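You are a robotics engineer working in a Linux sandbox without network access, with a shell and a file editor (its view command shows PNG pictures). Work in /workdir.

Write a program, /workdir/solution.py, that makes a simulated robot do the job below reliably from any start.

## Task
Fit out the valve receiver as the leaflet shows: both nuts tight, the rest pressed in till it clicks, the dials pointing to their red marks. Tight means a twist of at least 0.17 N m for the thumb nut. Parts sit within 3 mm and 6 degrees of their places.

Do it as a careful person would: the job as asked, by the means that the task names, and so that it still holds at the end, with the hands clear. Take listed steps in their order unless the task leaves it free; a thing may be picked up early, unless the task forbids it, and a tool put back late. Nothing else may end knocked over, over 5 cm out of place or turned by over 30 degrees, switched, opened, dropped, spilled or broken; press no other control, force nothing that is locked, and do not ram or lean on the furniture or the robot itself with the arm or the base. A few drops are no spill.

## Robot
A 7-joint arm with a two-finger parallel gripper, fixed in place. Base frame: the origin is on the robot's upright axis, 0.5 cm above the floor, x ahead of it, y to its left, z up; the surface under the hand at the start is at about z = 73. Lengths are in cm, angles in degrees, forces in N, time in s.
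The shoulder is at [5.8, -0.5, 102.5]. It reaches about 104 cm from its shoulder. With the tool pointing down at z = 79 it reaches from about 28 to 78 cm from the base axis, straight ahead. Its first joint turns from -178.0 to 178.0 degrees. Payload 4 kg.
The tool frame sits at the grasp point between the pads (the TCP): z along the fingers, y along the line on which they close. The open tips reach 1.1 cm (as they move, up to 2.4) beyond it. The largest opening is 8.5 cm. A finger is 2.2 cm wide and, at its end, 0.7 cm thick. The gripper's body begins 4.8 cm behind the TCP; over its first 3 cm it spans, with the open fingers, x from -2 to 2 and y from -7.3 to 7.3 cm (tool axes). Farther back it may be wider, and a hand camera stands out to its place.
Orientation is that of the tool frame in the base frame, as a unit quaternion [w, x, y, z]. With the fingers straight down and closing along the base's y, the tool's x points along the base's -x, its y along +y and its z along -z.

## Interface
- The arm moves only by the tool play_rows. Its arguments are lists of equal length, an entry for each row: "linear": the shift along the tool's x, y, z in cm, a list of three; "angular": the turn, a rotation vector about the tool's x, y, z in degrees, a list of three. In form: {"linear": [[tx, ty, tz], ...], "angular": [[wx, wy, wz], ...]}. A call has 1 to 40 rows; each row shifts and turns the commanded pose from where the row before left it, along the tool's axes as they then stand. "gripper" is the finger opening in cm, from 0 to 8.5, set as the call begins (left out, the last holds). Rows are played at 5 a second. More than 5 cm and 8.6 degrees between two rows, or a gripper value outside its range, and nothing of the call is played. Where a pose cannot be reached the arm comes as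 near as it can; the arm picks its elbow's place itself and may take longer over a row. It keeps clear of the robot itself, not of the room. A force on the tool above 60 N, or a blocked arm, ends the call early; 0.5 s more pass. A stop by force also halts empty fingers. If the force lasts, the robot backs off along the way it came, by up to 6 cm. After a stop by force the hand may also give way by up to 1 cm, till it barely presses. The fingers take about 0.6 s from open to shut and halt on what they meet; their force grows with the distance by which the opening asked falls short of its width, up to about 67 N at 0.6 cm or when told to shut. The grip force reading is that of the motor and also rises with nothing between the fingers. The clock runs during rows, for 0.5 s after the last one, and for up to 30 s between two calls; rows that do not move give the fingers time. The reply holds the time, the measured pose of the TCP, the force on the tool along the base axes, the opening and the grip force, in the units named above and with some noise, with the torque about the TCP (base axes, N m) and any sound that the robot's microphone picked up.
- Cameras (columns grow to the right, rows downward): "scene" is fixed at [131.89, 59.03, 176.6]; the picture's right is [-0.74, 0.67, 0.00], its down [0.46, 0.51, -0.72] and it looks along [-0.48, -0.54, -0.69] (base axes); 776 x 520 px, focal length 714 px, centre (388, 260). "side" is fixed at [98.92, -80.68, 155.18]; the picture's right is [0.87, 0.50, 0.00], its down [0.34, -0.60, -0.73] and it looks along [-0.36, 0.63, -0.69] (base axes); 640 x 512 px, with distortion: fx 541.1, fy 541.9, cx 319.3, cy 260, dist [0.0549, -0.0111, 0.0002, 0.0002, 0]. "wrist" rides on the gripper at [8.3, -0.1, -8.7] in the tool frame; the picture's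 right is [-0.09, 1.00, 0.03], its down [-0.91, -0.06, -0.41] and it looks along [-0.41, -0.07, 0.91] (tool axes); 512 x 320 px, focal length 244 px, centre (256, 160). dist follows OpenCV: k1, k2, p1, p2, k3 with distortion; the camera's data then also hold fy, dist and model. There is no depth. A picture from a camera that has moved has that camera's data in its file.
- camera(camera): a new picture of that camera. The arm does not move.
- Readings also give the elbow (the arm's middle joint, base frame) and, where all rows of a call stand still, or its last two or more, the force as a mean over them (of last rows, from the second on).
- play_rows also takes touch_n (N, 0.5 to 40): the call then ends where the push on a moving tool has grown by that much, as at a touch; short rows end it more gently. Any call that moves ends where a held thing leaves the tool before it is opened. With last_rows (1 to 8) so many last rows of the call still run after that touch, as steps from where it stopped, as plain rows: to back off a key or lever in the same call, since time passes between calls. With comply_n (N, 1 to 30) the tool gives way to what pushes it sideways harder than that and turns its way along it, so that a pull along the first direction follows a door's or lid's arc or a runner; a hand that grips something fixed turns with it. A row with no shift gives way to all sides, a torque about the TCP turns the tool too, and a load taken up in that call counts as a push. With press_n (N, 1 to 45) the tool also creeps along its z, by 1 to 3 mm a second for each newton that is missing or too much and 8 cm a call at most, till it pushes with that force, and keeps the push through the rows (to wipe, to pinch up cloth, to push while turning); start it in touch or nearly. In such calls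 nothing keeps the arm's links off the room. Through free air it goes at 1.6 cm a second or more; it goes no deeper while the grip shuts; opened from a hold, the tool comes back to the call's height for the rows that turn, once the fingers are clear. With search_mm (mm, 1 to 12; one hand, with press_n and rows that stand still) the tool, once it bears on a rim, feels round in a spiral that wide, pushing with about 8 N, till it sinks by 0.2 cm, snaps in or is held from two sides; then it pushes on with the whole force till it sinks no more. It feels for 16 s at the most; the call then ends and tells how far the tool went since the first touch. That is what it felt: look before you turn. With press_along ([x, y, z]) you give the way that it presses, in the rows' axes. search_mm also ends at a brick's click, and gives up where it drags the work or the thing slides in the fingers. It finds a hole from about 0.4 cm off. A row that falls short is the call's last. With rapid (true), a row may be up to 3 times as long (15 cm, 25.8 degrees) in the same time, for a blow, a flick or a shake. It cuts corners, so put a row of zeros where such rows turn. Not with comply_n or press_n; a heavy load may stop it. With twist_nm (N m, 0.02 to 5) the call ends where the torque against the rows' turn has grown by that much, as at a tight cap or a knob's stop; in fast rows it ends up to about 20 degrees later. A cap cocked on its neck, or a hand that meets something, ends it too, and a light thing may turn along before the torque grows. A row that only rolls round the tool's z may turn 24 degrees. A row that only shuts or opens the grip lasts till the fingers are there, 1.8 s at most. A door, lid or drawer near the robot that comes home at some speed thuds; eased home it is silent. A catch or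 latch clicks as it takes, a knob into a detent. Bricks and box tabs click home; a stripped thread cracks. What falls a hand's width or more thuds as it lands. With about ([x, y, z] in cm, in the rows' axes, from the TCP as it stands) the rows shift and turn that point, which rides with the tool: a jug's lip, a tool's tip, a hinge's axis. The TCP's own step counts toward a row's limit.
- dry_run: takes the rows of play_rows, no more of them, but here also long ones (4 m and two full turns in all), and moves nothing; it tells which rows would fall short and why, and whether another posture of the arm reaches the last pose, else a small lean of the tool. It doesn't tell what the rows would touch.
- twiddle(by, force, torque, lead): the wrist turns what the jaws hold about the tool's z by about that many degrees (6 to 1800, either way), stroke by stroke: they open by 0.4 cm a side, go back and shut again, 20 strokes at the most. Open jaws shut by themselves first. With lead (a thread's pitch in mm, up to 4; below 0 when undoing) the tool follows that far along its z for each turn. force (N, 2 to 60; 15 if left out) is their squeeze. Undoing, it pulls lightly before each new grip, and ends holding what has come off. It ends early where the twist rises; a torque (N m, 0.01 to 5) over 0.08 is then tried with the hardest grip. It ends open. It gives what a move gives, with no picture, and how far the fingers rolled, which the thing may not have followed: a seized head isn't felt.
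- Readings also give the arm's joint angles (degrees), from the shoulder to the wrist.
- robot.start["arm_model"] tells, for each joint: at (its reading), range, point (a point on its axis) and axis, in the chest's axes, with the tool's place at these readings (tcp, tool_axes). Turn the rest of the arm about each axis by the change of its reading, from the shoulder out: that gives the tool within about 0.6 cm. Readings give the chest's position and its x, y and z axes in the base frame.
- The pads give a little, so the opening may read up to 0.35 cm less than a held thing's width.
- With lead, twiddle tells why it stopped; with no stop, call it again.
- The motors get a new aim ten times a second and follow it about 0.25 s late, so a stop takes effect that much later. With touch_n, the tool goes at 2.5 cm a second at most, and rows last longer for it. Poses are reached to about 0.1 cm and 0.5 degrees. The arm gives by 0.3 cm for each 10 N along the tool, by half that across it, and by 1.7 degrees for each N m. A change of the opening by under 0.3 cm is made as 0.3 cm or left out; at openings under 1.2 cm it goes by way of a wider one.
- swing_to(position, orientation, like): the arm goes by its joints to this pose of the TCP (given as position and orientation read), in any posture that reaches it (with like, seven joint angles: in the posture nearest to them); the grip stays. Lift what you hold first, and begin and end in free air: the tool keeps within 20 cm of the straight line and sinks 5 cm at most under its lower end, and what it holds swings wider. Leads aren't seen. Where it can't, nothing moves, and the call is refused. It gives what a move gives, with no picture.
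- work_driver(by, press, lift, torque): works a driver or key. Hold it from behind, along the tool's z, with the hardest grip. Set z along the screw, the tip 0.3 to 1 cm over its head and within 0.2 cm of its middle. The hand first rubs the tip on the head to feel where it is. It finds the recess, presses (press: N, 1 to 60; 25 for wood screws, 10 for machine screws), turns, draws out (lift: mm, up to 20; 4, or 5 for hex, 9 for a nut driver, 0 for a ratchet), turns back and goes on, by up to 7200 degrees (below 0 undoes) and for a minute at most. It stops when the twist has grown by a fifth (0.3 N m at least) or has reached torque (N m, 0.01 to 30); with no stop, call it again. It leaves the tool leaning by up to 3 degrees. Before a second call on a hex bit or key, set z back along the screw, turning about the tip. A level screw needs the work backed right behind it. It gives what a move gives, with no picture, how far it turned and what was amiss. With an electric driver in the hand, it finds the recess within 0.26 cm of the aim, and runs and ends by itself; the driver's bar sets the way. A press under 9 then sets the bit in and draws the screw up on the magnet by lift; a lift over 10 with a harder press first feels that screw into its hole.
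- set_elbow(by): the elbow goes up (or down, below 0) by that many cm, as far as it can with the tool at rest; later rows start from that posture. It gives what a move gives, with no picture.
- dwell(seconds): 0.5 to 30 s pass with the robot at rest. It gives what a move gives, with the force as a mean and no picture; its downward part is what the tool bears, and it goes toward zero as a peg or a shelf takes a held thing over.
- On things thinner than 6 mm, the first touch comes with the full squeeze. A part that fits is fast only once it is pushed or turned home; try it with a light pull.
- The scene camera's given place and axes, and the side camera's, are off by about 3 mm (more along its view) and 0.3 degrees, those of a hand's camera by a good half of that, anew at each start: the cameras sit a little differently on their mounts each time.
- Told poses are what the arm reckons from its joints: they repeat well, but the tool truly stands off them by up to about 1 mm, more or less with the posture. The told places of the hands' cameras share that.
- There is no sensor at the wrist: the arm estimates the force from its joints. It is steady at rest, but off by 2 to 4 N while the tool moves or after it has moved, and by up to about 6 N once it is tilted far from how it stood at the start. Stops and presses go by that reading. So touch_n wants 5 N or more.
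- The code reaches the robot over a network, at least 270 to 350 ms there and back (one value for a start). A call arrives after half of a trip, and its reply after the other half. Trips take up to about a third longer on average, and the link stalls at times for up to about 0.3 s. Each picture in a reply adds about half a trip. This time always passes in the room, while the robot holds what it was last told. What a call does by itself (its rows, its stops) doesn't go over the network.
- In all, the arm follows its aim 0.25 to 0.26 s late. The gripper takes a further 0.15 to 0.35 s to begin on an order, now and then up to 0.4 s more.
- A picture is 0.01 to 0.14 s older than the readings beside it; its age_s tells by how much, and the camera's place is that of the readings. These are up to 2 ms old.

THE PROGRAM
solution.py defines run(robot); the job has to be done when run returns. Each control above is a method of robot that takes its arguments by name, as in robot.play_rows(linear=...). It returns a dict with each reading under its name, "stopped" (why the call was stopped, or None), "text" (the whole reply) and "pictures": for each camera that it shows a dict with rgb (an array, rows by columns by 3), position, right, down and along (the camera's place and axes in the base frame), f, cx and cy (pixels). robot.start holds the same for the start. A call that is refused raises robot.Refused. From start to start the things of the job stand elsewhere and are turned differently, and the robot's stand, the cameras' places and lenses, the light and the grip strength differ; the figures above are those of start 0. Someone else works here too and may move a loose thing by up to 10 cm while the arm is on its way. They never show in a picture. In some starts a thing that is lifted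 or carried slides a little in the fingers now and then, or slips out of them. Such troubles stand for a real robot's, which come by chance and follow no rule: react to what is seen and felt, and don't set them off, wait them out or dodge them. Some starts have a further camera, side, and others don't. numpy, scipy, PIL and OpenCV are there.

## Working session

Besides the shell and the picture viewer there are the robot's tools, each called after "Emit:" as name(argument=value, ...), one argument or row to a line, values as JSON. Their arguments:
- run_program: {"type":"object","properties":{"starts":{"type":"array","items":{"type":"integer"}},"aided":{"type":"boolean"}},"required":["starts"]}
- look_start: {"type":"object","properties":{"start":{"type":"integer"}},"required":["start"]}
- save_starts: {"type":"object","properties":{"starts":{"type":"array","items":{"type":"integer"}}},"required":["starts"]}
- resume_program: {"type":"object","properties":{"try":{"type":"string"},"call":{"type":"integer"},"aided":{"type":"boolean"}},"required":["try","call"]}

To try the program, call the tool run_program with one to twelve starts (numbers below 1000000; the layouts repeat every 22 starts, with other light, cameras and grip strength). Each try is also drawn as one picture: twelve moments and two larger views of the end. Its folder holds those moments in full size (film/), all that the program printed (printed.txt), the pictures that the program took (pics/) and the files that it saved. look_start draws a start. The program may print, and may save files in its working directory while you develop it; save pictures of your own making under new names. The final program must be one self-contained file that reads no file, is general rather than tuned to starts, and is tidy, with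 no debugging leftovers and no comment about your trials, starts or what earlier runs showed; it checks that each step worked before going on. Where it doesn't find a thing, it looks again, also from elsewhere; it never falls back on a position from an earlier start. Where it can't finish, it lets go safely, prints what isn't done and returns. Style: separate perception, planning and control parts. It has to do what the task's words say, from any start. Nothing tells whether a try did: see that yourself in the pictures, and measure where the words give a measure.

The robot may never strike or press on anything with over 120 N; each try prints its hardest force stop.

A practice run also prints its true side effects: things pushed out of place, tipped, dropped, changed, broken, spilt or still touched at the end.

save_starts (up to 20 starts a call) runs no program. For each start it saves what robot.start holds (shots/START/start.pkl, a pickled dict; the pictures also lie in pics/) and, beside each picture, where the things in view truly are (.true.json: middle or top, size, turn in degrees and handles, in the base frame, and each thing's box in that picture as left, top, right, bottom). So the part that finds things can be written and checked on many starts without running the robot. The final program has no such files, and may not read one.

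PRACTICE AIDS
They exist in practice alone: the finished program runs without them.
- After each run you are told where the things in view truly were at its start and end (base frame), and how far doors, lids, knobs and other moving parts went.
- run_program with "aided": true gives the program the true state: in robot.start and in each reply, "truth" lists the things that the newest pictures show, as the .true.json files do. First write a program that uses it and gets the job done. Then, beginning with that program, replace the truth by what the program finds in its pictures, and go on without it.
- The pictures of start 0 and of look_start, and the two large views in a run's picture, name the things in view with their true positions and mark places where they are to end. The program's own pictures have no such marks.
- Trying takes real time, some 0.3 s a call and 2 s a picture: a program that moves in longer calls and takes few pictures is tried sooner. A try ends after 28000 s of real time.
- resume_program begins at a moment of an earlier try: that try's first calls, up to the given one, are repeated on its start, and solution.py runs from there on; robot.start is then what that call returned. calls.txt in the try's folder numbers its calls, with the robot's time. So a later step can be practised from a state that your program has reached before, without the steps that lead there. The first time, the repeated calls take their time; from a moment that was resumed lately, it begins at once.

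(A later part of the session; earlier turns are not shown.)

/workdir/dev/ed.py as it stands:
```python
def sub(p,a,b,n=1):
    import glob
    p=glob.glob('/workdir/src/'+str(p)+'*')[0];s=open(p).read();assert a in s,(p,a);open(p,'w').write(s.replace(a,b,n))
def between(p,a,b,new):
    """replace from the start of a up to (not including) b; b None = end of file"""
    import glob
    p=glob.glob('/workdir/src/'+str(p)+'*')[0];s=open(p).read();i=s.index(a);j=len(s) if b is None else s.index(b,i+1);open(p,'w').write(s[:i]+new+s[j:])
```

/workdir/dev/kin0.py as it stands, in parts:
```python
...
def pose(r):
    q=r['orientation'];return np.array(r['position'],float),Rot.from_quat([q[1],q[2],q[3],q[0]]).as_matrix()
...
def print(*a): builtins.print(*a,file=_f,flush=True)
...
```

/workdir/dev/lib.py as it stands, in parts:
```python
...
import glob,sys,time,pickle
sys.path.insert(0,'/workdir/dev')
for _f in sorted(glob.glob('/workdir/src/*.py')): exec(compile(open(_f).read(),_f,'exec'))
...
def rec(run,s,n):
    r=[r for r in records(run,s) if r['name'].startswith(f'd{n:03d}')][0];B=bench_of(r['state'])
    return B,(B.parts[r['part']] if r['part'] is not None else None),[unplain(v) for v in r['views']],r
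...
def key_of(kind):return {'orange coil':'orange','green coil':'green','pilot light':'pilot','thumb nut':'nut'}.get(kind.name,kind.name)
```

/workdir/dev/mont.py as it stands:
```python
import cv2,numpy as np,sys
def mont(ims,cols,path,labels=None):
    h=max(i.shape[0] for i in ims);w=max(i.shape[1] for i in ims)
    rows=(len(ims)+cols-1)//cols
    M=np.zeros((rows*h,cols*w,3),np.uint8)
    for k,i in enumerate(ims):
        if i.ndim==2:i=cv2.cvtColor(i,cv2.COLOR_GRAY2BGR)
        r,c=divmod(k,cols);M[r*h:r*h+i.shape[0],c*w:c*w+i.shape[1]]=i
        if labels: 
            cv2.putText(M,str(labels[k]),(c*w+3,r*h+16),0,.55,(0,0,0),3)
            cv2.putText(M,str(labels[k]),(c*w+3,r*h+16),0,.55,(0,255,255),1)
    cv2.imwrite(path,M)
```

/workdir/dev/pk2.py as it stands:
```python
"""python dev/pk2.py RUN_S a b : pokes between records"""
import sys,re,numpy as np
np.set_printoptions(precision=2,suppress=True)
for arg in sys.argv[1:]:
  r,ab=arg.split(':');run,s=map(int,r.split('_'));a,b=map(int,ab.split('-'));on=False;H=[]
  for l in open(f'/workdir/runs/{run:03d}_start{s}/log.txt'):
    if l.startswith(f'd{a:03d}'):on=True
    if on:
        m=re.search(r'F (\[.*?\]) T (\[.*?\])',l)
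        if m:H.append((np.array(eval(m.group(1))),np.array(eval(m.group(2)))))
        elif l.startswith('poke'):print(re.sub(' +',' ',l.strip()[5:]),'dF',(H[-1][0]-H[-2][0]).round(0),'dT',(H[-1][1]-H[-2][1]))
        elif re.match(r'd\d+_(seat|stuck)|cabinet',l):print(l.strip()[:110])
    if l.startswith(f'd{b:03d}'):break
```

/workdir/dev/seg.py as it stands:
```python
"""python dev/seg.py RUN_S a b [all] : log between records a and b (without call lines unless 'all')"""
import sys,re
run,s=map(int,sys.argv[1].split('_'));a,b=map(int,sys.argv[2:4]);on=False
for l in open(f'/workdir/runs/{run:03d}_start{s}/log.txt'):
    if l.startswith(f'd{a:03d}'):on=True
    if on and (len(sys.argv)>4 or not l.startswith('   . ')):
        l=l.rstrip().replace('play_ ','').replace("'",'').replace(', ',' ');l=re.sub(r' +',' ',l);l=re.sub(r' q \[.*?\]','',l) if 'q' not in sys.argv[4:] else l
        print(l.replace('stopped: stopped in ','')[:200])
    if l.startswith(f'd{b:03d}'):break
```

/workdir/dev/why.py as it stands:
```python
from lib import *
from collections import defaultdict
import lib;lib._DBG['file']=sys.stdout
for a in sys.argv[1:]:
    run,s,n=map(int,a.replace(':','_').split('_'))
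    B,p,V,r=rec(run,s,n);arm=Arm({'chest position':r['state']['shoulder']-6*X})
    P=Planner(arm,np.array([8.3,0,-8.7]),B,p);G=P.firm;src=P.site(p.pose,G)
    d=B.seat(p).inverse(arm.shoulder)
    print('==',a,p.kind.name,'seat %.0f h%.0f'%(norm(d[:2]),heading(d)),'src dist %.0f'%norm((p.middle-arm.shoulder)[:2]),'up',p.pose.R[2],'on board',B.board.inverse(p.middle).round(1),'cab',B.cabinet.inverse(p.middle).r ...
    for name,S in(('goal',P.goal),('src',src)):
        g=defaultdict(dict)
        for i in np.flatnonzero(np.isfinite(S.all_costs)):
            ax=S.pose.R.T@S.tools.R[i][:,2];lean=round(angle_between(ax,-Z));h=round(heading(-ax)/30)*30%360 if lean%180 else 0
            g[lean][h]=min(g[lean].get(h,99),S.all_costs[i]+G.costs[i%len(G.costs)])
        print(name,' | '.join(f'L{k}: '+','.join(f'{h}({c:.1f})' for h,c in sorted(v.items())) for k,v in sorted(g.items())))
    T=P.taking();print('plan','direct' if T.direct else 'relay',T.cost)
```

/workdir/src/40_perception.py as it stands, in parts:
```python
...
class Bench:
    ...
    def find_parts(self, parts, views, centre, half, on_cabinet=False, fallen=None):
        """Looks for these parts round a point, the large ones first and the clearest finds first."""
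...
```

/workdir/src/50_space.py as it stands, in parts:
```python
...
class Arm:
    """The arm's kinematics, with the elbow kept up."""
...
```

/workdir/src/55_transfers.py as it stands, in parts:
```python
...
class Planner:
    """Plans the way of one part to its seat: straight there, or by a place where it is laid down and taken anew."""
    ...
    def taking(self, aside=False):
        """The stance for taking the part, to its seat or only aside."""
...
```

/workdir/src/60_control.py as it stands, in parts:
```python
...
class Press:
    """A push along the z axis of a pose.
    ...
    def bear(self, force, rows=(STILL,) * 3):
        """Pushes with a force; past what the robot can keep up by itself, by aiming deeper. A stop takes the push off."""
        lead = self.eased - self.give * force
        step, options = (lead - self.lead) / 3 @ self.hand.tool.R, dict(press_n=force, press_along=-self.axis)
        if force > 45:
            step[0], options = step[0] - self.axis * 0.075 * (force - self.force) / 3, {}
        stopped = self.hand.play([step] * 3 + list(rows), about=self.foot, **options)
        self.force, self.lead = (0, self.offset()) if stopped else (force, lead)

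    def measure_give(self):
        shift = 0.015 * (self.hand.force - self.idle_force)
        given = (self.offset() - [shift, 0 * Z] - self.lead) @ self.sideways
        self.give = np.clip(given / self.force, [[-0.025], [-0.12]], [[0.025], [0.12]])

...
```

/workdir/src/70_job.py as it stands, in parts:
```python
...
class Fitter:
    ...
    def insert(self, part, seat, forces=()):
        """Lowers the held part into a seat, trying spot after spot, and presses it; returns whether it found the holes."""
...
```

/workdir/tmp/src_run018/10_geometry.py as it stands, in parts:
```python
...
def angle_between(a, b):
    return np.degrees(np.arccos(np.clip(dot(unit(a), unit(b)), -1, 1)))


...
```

```bash
cd /workdir && grep -v "swing\|^hold\|^refit\|^tumbled" runs/020_start17/log.txt | sed -e 's/play_ //' -e "s/'//g" -e 's/ g [0-9.]* [0-9.]* q \[[^]]*\]//' -e 's/, / /g' -e 's/  */ /g' | cut -c1-175
```

```text
 . 2 951.9 {n: 15 d: [1.19 -0.06 1.6] touch_n: 11} p [67.36 -22.04 84.42] F [-2.4 -2.5 6.1] T [-0.15 -0.11 0.18] 
poke [0. 0. 0.] [ 0.09 -0.07 -0.8 ] [ 0.09 -0.07 -0.8 ] elev 25
 . 3 953.9 {n: 6 d: [0.03 -0.09 -0.02] press_n: 12} p [67.45 -22.05 84.37] F [-3.05 -1.62 11.85] T [-0.25 -0.08 0.1] 
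moment [-0.01 0.02 -0.07] eased [0. 0. 0.]
pressed 12 [ 0.09 -0.02 -0.05] [-0.07 -0.13 -0.13] [-0.65 0.88 5.75] lead [-0.09 0.03 -0. 0. 0. 0. ]
 . 4 956.0 {n: 6 d: [0.07 -0.22 -0.05] press_n: 20} p [67.5 -22.02 84.26] F [-0.92 -3.02 18.58] T [-0.25 -0.11 0.12] 
moment [ 0.17 0.06 -0.09] eased [0. 0. 0.]
pressed 20 [ 0.16 -0.02 -0.14] [-0.65 -0.53 -0.01] [ 1.48 -0.52 12.48] lead [-0.32 0.1 -0. 0.12 0.22 -0. ]
 . 5 958.1 {n: 6 d: [0.06 -0.37 -0.05] press_n: 30} p [67.53 -22.04 84.26] F [1.88 -4.29 28.54] T [-0.58 0.06 0.29] 
moment [0.06 0.32 0.03] eased [ 0.03 0.15 -0. ]
pressed 30 [ 0.19 -0.01 -0.16] [ 0.01 -0.31 0.1 ] [ 4.28 -1.79 22.44] lead [-0.69 0.16 -0. 1.15 1.12 -0. ]
 . 6 960.1 {n: 6 d: [0.03 -0.31 -0.02] press_n: 40} p [67.39 -22.06 84.28] F [0.72 -2.65 39.43] T [-0.47 0.38 0.01] {heard: snap}
moment [ 0.34 0.62 -0.23] eased [ 0.75 1.46 -0. ]
pressed 40 [ 0.02 -0. -0.16] [0.43 0.3 0.08] [ 3.12 -0.15 33.33] lead [-1. 0.17 -0. 1.56 2.06 -0. ]
 . 7 962.2 {n: 6 d: [0.02 -0.09 -0.01] press_n: 45} p [67.58 -22.09 84.21] F [1.63 -2.14 44.04] T [-0.76 0.13 0.35] 
moment [0.12 0.37 0.09] eased [ 0.89 1.9 -0. ]
pressed 45 [ 0.15 -0.03 -0.23] [0.56 1.5 0.11] [ 4.03 0.36 37.94] lead [-1.09 0.19 -0. 2.02 3.44 -0.01]
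 . 8 964.3 {n: 6 d: [0.02 -0.03 -0.02] press_n: 45} p [67.61 -22.08 84.2] F [2.77 -2.95 44.61] T [-0.67 0.12 0.3] 
moment [0.25 0.39 0.02] eased [ 1.33 2.59 -0. ]
pressed 45 [ 0.17 -0.03 -0.24] [0.45 1.76 0.12] [ 5.17 -0.45 38.51] lead [-1.12 0.21 -0. 2.35 3.84 -0.01]
 . 9 966.9 {n: 6 d: [0.5 -0.25 0.57]} p [67.7 -22.08 84.2] F [5.89 -2.54 50.08] T [-0.21 -0.13 0.04] {stopped: stopped in row 6: the arm was blocked stops so far: 1}
pressed 55 [ 0.21 -0.01 -0.25] [0.83 2.74 0.23] [ 8.29 -0.04 43.98] lead [0.22 0. 0. 0.83 2.74 0.23]
NO CLICK [ 0.21 -0.01 -0.25] [0.83 2.74 0.23]
d001_noclick_condenser q 0.00 true-est [-0.05 0.03 -0.07] tilt 2/3 yaw 4.0/4
eased [-0.15 0.11 -0.13] [ 4.05 -1.25 -179.91]
cabinet [ 0.21 0.1 -0.07] [0.1 1.81 0.63] support 0.22 share 0.61
noclick misfit [-0.04 0.19 0. ] [ 2.12 0.1 179.3 ]
d002_noclick_condenser q -0.03 true-est [-0.12 0.02 -0.14] tilt 2/0 yaw 4.0/4
True
 . 12 970.8 {n: 2 d: [0.0 0.0 0.0] gripper: 3.6} p [67.7 -22.07 84.21] F [-1.98 -1.46 -1.53] T [-0.02 -0.05 0.17] {stops so far: 1}
 . 13 972.2 {n: 3 d: [-1.72 0.0 -2.46]} p [67.88 -22.07 87.1] F [-2.0 0.4 -2.1] T [-0.32 -0.22 0.17] {stops so far: 1}
 . 14 973.6 {n: 2 d: [-1.72 -0.11 -2.46]} p [67.89 -22.11 90.07] F [-0.2 -0.8 -3.4] T [-0.11 0.09 -0.06] {stops so far: 1}
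 . 16 980.2 {n: 6 d: [-0.57 0.06 5.93] touch_n: 12} p [67.01 -27.41 87.67] F [-0.1 0.3 3.7] T [0.0 -0.11 -0.05] {stops so far: 1}
 . 18 982.1 {n: 2 d: [0.29 -0.03 -2.99]} p [67.04 -27.45 90.65] F [0.7 1.7 1.1] T [-0.24 -0.08 0.02] {stops so far: 1}
 . 20 987.4 {n: 4 d: [-0.96 2.12 1.94] touch_n: 12} p [63.11 -30.02 86.7] F [-0.6 0.4 6.0] T [-0.21 0.03 0.1] {stops so far: 1}
cabinet [-0.29 -0.21 -0.05] [ 0.16 -1.15 -0.53] support 0.34 share 0.76
d003_inspect_condenser q 1.01 true-est [-0.08 0.07 -0.1 ] tilt 0/0 yaw 4.0/-176
!in seat [0.02 0.03 0.12]
 . 22 991.1 {n: 2 d: [0.0 0.0 0.0] gripper: 0.0} p [63.11 -30.02 86.72] F [-0.5 0.26 6.12] T [-0.25 0.04 0.11] {stops so far: 1}
 . 23 992.4 {n: 2 d: [0.87 -2.1 -1.96]} p [63.11 -30.0 89.8] F [-0.9 0.3 3.8] T [-0.21 -0.03 -0.09] {stops so far: 1}
 . 25 997.8 {n: 4 d: [0.05 0.04 3.01] touch_n: 12} p [67.54 -24.04 89.17] F [1.5 1.2 3.0] T [-0.11 0.04 -0.02] {stops so far: 1}
 . 26 1002.0 {n: 17 d: [0.03 0.0 3.21] touch_n: 8} p [67.54 -24.06 86.34] F [-1.1 1.3 7.5] T [-0.11 0.04 0.01] {stops so far: 1}
 . 27 1004.1 {n: 6 d: [-0.09 -0.02 -0.0] press_n: 12} p [67.53 -24.05 86.33] F [0.04 0.58 11.78] T [-0.23 -0.04 0.1] {stops so far: 1}
moment [-0.1 -0.05 0.09] eased [0. 0. 0.]
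pressed 12 [-0. 0. -0.01] [-0.26 -0.32 0.11] [ 1.14 -0.72 4.28] lead [-0.09 0.03 0. 0. 0. 0. ]
 . 28 1006.1 {n: 6 d: [-0.04 0.0 -0.0] press_n: 20} p [67.7 -24.07 86.28] F [-0.14 1.74 19.4] T [-0.17 0.11 -0.04] {stops so far: 1}
moment [-0.07 0.09 -0.05] eased [0. 0. 0.]
pressed 20 [-0.16 0.02 -0.06] [ 0.11 -0.01 0.23] [ 0.96 0.44 11.9 ] lead [-0.13 0.04 0. 0.43 0.53 -0. ]
 . 29 1008.2 {n: 6 d: [-0.29 0.01 -0.0] press_n: 30} p [67.7 -24.08 86.27] F [1.95 1.14 28.92] T [0.07 0.22 -0.09] {stops so far: 1}
moment [ 0.18 0.25 -0.1 ] eased [ 0.03 0.04 -0. ]
pressed 30 [-0.17 0.02 -0.07] [ 0.32 -0.26 0.11] [ 3.05 -0.16 21.42] lead [-0.41 0.08 0. 0.48 0.82 -0. ]
 . 30 1010.3 {n: 6 d: [-0.31 0.02 -0.0] press_n: 40} p [67.71 -24.06 86.26] F [4.78 1.18 39.12] T [0.01 0.44 0.03] {stops so far: 1}
moment [0.13 0.54 0.02] eased [ 0.33 1.3 -0. ]
pressed 40 [-0.19 0.03 -0.08] [-0.38 -0.42 0.23] [ 5.88 -0.12 31.62] lead [-0.72 0.11 0.01 0.25 1.48 -0. ]
 . 31 1012.9 {n: 6 d: [-0.21 0.01 -0.0] press_n: 45} p [67.79 -24.1 86.31] F [7.74 -0.24 44.36] T [0.03 -0.16 -0.06] {stopped: stopped in row 6: the arm was blocked stops so f
pressed 45 [-0.21 0.04 -0.03] [0.32 1.01 0.11] [ 8.84 -1.54 36.86] lead [ 0.21 -0.03 -0. 0.32 1.01 0.11]
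 . 32 1015.0 {n: 6 d: [-0.52 0.02 0.01] press_n: 15} p [67.82 -24.12 86.34] F [3.29 0.72 14.23] T [-0.06 -0.47 -0.04] {stops so far: 2}
 . 33 1017.1 {n: 6 d: [-0.31 0.01 0.0] press_n: 30} p [67.89 -24.13 86.27] F [5.32 1.15 28.15] T [-0.26 -0.16 0.04] {stops so far: 2}
 . 34 1019.6 {n: 6 d: [-0.31 0.01 0.0] press_n: 45} p [68.06 -24.15 86.28] F [8.25 0.93 42.59] T [-0.19 -0.16 -0.04] {stopped: stopped in row 6: the arm was blocked stops so f
pressed 45 [-0.48 0.12 -0.05] [0.08 0.8 0.23] [ 9.35 -0.37 35.09] lead [ 0.49 -0.09 -0. 0.08 0.8 0.23]
 . 35 1021.6 {n: 6 d: [-0.81 0.01 0.01] press_n: 15} p [67.96 -24.15 86.33] F [7.4 0.08 13.54] T [-0.23 -0.29 -0.23] {stops so far: 3}
 . 36 1023.8 {n: 6 d: [-0.31 0.01 0.0] press_n: 30} p [67.96 -24.16 86.3] F [6.93 -0.39 28.64] T [-0.16 -0.31 -0.18] {stops so far: 3}
 . 37 1026.3 {n: 6 d: [-0.53 0.01 1.88]} p [68.06 -24.21 86.32] F [11.07 -0.13 48.81] T [-0.01 -0.04 -0.06] {stopped: stopped in row 6: the arm was blocked stops so far: 4}
pressed 55 [-0.49 0.19 -0.02] [0.03 0.34 0.34] [12.17 -1.43 41.31] lead [ 0.51 -0.15 -0. 0.03 0.34 0.34]
NO CLICK [-0.49 0.19 -0.02] [0.03 0.34 0.34]
!pushed [ 0.52 -0.17 0.06] lean 1.0
 . 38 1028.0 {n: 4 d: [-0.04 0.0 -3.0]} p [68.13 -24.19 89.23] F [0.7 0.6 0.1] T [-0.04 -0.06 -0.04] {stops so far: 4}
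```

```bash
cd /workdir && python - <<'E'
import sys;sys.path.insert(0,'/workdir/dev')
from ed import *
sub('60','shift = 0.015 * (self.hand.force','shift = 0.035 * (self.hand.force')
sub('60','self.axis * 0.075 * (force','self.axis * 0.085 * (force')
E
cd dev && python why.py 18_0:52 18_0:101 18_12:101 | cut -c1-260; cat > t4.py <<'E'
from lib import *
import time
for s,n,c,h in ((17,82,(60,-12,75),28),(17,83,None,(64,40)),(17,160,None,(64,40)),(8,141,(57,31,75),28),(8,142,None,(64,40))):
    B,p,V,r=rec(18,s,n);t=time.time();p.pose=None
    B.find_parts(B.lost,V,np.array(c) if c else B.board.t,h,False,p.kind)
    T=[t for t in r['truth'] if key_of(p.kind) in t['name']] if isinstance(r['truth'],list) else [t for k,t in r['truth'].items() if key_of(p.kind) in str(k)]
    print(s,n,'q %.2f'%p.quality,p.pose and (p.middle,angle_between(p.pose.axis,Z)),[(t['centre'],t['tilt']) for t in T],'%.0fs'%(time.time()-t))
    if p.pose:
        arm=Arm({'chest position':r['state']['shoulder']-6*X});T=Planner(arm,np.array([8.3,0,-8.7]),B,p).taking();print('  plan',T.direct,T.cost)
E
python t4.py
```

```text
== 18_0:52 condenser seat 73 h172 src dist 59 up [ 0.  1. -0.] on board [25.9 -7.   0.7] cab [-11.   24.2  -4.9] relay inf
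goal L12: 180(0.2) | L24: 180(0.2) | L35: 180(1.0) | L45: 180(2.1) | L55: 180(2.9)
src L65: 90(1.3) | L78: 90(1.0) | L90: 90(0.6) | L105: 90(1.1) | L120: 90(4.1)
   relay inf None None True
   relay inf None None False
   relay inf None None True
   relay inf None None False
plan relay 0.6317500001200977
== 18_0:101 condenser seat 73 h173 src dist 49 up [ 0.01 -1.   -0.04] on board [-5.9  6.1  0.7] cab [-23.2  -8.4  -5.7] relay inf
goal L12: 180(0.0) | L24: 180(0.2) | L35: 180(1.0) | L45: 180(2.3) | L55: 180(2.9)
src L35: 270(6.3) | L45: 270(1.8) | L55: 270(1.5) | L65: 270(1.3) | L78: 270(1.1) | L90: 270(0.6) | L105: 270(1.0) | L120: 270(1.3) | L140: 270(1.7)
   relay inf None None True
   relay inf None None False
   relay inf None None True
   relay inf None None False
plan relay 0.6336013556580434
== 18_12:101 silver valve seat 61 h-173 src dist 55 up [-0.48  0.87  0.09] on board [-39.8  12.4   0.9] cab [-15.1 -41.5  -4.2] relay 1.8
goal L0: 0(0.6) | L12: 0(0.5),30(0.5),60(1.0),90(2.2),120(1.2),150(0.5),180(0.7),210(0.6),240(1.4),270(1.7),300(0.5),330(0.5) | L24: 60(1.5),90(2.3),120(1.6),150(1.1),180(1.4),210(1.1),240(2.0),270(1.5),300(1.0),330(4.5) | L35: 60(4.3),90(2.4),120(2.4),150(2.0
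src L35: 90(1.7),120(0.7),150(5.2) | L45: 90(1.5),120(0.5),150(4.0) | L55: 90(1.2),120(0.3),150(3.8) | L65: 90(1.0),120(0.2),150(3.2) | L78: 90(0.9),120(0.0),150(4.4) | L90: 90(0.8),120(0.0),150(7.2) | L105: 90(1.1),120(0.2) | L120: 90(1.4),120(0.4) | L140: 90
plan direct 2.8305071563191952
17 82 q 0.50 (array([58.22, -7.82, 76.9 ]), 178.0866734841898) [([58.2, -7.8, 76.8], 180), ([72.4, 1.1, 75.1], 90)] 2s
  plan False 4.971582929038172
17 83 q 0.41 (array([58.21, -7.83, 76.87]), 176.85960330149265) [([58.2, -7.8, 76.8], 180), ([72.4, 1.1, 75.1], 90)] 3s
  plan False 5.010240840163925
17 160 q 0.66 (array([ 58.15, -40.98,  76.77]), 89.12789775014093) [([58.0, -7.9, 76.8], 180), ([58.3, -40.8, 76.4], 90)] 5s
  plan False 6.673498971278164
8 141 q 0.00 None [([52.7, 31.8, 79.5], 35)] 2s
8 142 q 0.00 None [([52.7, 31.8, 79.5], 35)] 2s
```

```bash
cd /workdir && ls -la src dev && wc -l src/*.py
```

```text
dev:
total 192
drwxr-xr-x 2 agent agent 4096 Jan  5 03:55 .
drwxr-xr-x 9 agent agent 4096 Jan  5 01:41 ..
-rw-r--r-- 1 agent agent  167 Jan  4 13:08 both.sh
-rw-r--r-- 1 agent agent 2517 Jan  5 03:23 brief.py
-rw-r--r-- 1 agent agent  420 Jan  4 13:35 build.py
-rw-r--r-- 1 agent agent  661 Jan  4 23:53 clicks.py
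-rw-r--r-- 1 agent agent 1634 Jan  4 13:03 colours.py
-rw-r--r-- 1 agent agent 1357 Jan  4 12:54 data.py
-rw-r--r-- 1 agent agent  982 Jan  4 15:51 deflect.py
-rw-r--r-- 1 agent agent  434 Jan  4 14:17 ed.py
-rw-r--r-- 1 agent agent 1535 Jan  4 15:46 errs.py
-rw-r--r-- 1 agent agent 1623 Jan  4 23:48 errs2.py
-rw-r--r-- 1 agent agent 2554 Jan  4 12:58 fitcab.py
-rw-r--r-- 1 agent agent 2615 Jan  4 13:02 fithorn.py
-rw-r--r-- 1 agent agent 1176 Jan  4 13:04 fitleaf.py
-rw-r--r-- 1 agent agent 2174 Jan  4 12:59 fitmat.py
-rw-r--r-- 1 agent agent 3992 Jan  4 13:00 fitparts.py
-rw-r--r-- 1 agent agent  973 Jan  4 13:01 fitparts2.py
-rw-r--r-- 1 agent agent 6331 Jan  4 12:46 gather.py
-rw-r--r-- 1 agent agent 1049 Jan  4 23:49 horn1.py
-rw-r--r-- 1 agent agent  738 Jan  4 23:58 horn2.py
-rw-r--r-- 1 agent agent 2238 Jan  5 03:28 horn3.py
-rw-r--r-- 1 agent agent 3724 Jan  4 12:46 kin0.py
-rw-r--r-- 1 agent agent 5693 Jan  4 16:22 lib.py
-rw-r--r-- 1 agent agent 1429 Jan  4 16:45 lint.py
-rw-r--r-- 1 agent agent  559 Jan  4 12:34 mont.py
-rw-r--r-- 1 agent agent  681 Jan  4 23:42 nutlog.py
-rw-r--r-- 1 agent agent  468 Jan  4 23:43 pk.py
-rw-r--r-- 1 agent agent  737 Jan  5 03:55 pk2.py
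-rw-r--r-- 1 agent agent 1029 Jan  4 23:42 pokes.py
-rw-r--r-- 1 agent agent 1931 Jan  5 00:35 resume.py
-rw-r--r-- 1 agent agent  613 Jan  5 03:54 seg.py
-rw-r--r-- 1 agent agent 1066 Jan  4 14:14 show.py
-rw-r--r-- 1 agent agent  827 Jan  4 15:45 slides.py
-rw-r--r-- 1 agent agent 2871 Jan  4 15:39 swings.py
-rw-r--r-- 1 agent agent  547 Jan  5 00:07 t1.py
-rw-r--r-- 1 agent agent  993 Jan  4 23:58 t2.py
-rw-r--r-- 1 agent agent  704 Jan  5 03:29 t3.py
-rw-r--r-- 1 agent agent  747 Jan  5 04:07 t4.py
-rw-r--r-- 1 agent agent 1181 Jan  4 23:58 testplan.py
-rw-r--r-- 1 agent agent 1353 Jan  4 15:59 testroll.py
-rw-r--r-- 1 agent agent 1482 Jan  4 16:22 testsurvey.py
-rw-r--r-- 1 agent agent  724 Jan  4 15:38 track.py
-rw-r--r-- 1 agent agent  440 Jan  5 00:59 v1.py
-rw-r--r-- 1 agent agent  933 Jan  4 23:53 vroll.py
-rw-r--r-- 1 agent agent 1164 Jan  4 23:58 why.py

src:
total 168
drwxr-xr-x 2 agent agent  4096 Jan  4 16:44 .
drwxr-xr-x 9 agent agent  4096 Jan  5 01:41 ..
-rw-r--r-- 1 agent agent 12707 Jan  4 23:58 10_geometry.py
-rw-r--r-- 1 agent agent 11696 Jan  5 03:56 20_models.py
-rw-r--r-- 1 agent agent 17731 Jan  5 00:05 30_vision.py
-rw-r--r-- 1 agent agent 28437 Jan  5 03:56 40_perception.py
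-rw-r--r-- 1 agent agent  9569 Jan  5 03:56 50_space.py
-rw-r--r-- 1 agent agent 22394 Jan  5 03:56 55_transfers.py
-rw-r--r-- 1 agent agent  1696 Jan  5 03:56 58_groping.py
-rw-r--r-- 1 agent agent 12156 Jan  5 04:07 60_control.py
-rw-r--r-- 1 agent agent  5951 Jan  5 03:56 65_scout.py
-rw-r--r-- 1 agent agent 15487 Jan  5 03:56 70_job.py
-rw-r--r-- 1 agent agent  6035 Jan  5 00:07 90_dbg.py
   296 src/10_geometry.py
   233 src/20_models.py
   323 src/30_vision.py
   529 src/40_perception.py
   169 src/50_space.py
   379 src/55_transfers.py
    34 src/58_groping.py
   253 src/60_control.py
   129 src/65_scout.py
   328 src/70_job.py
   118 src/90_dbg.py
  2791 total
```

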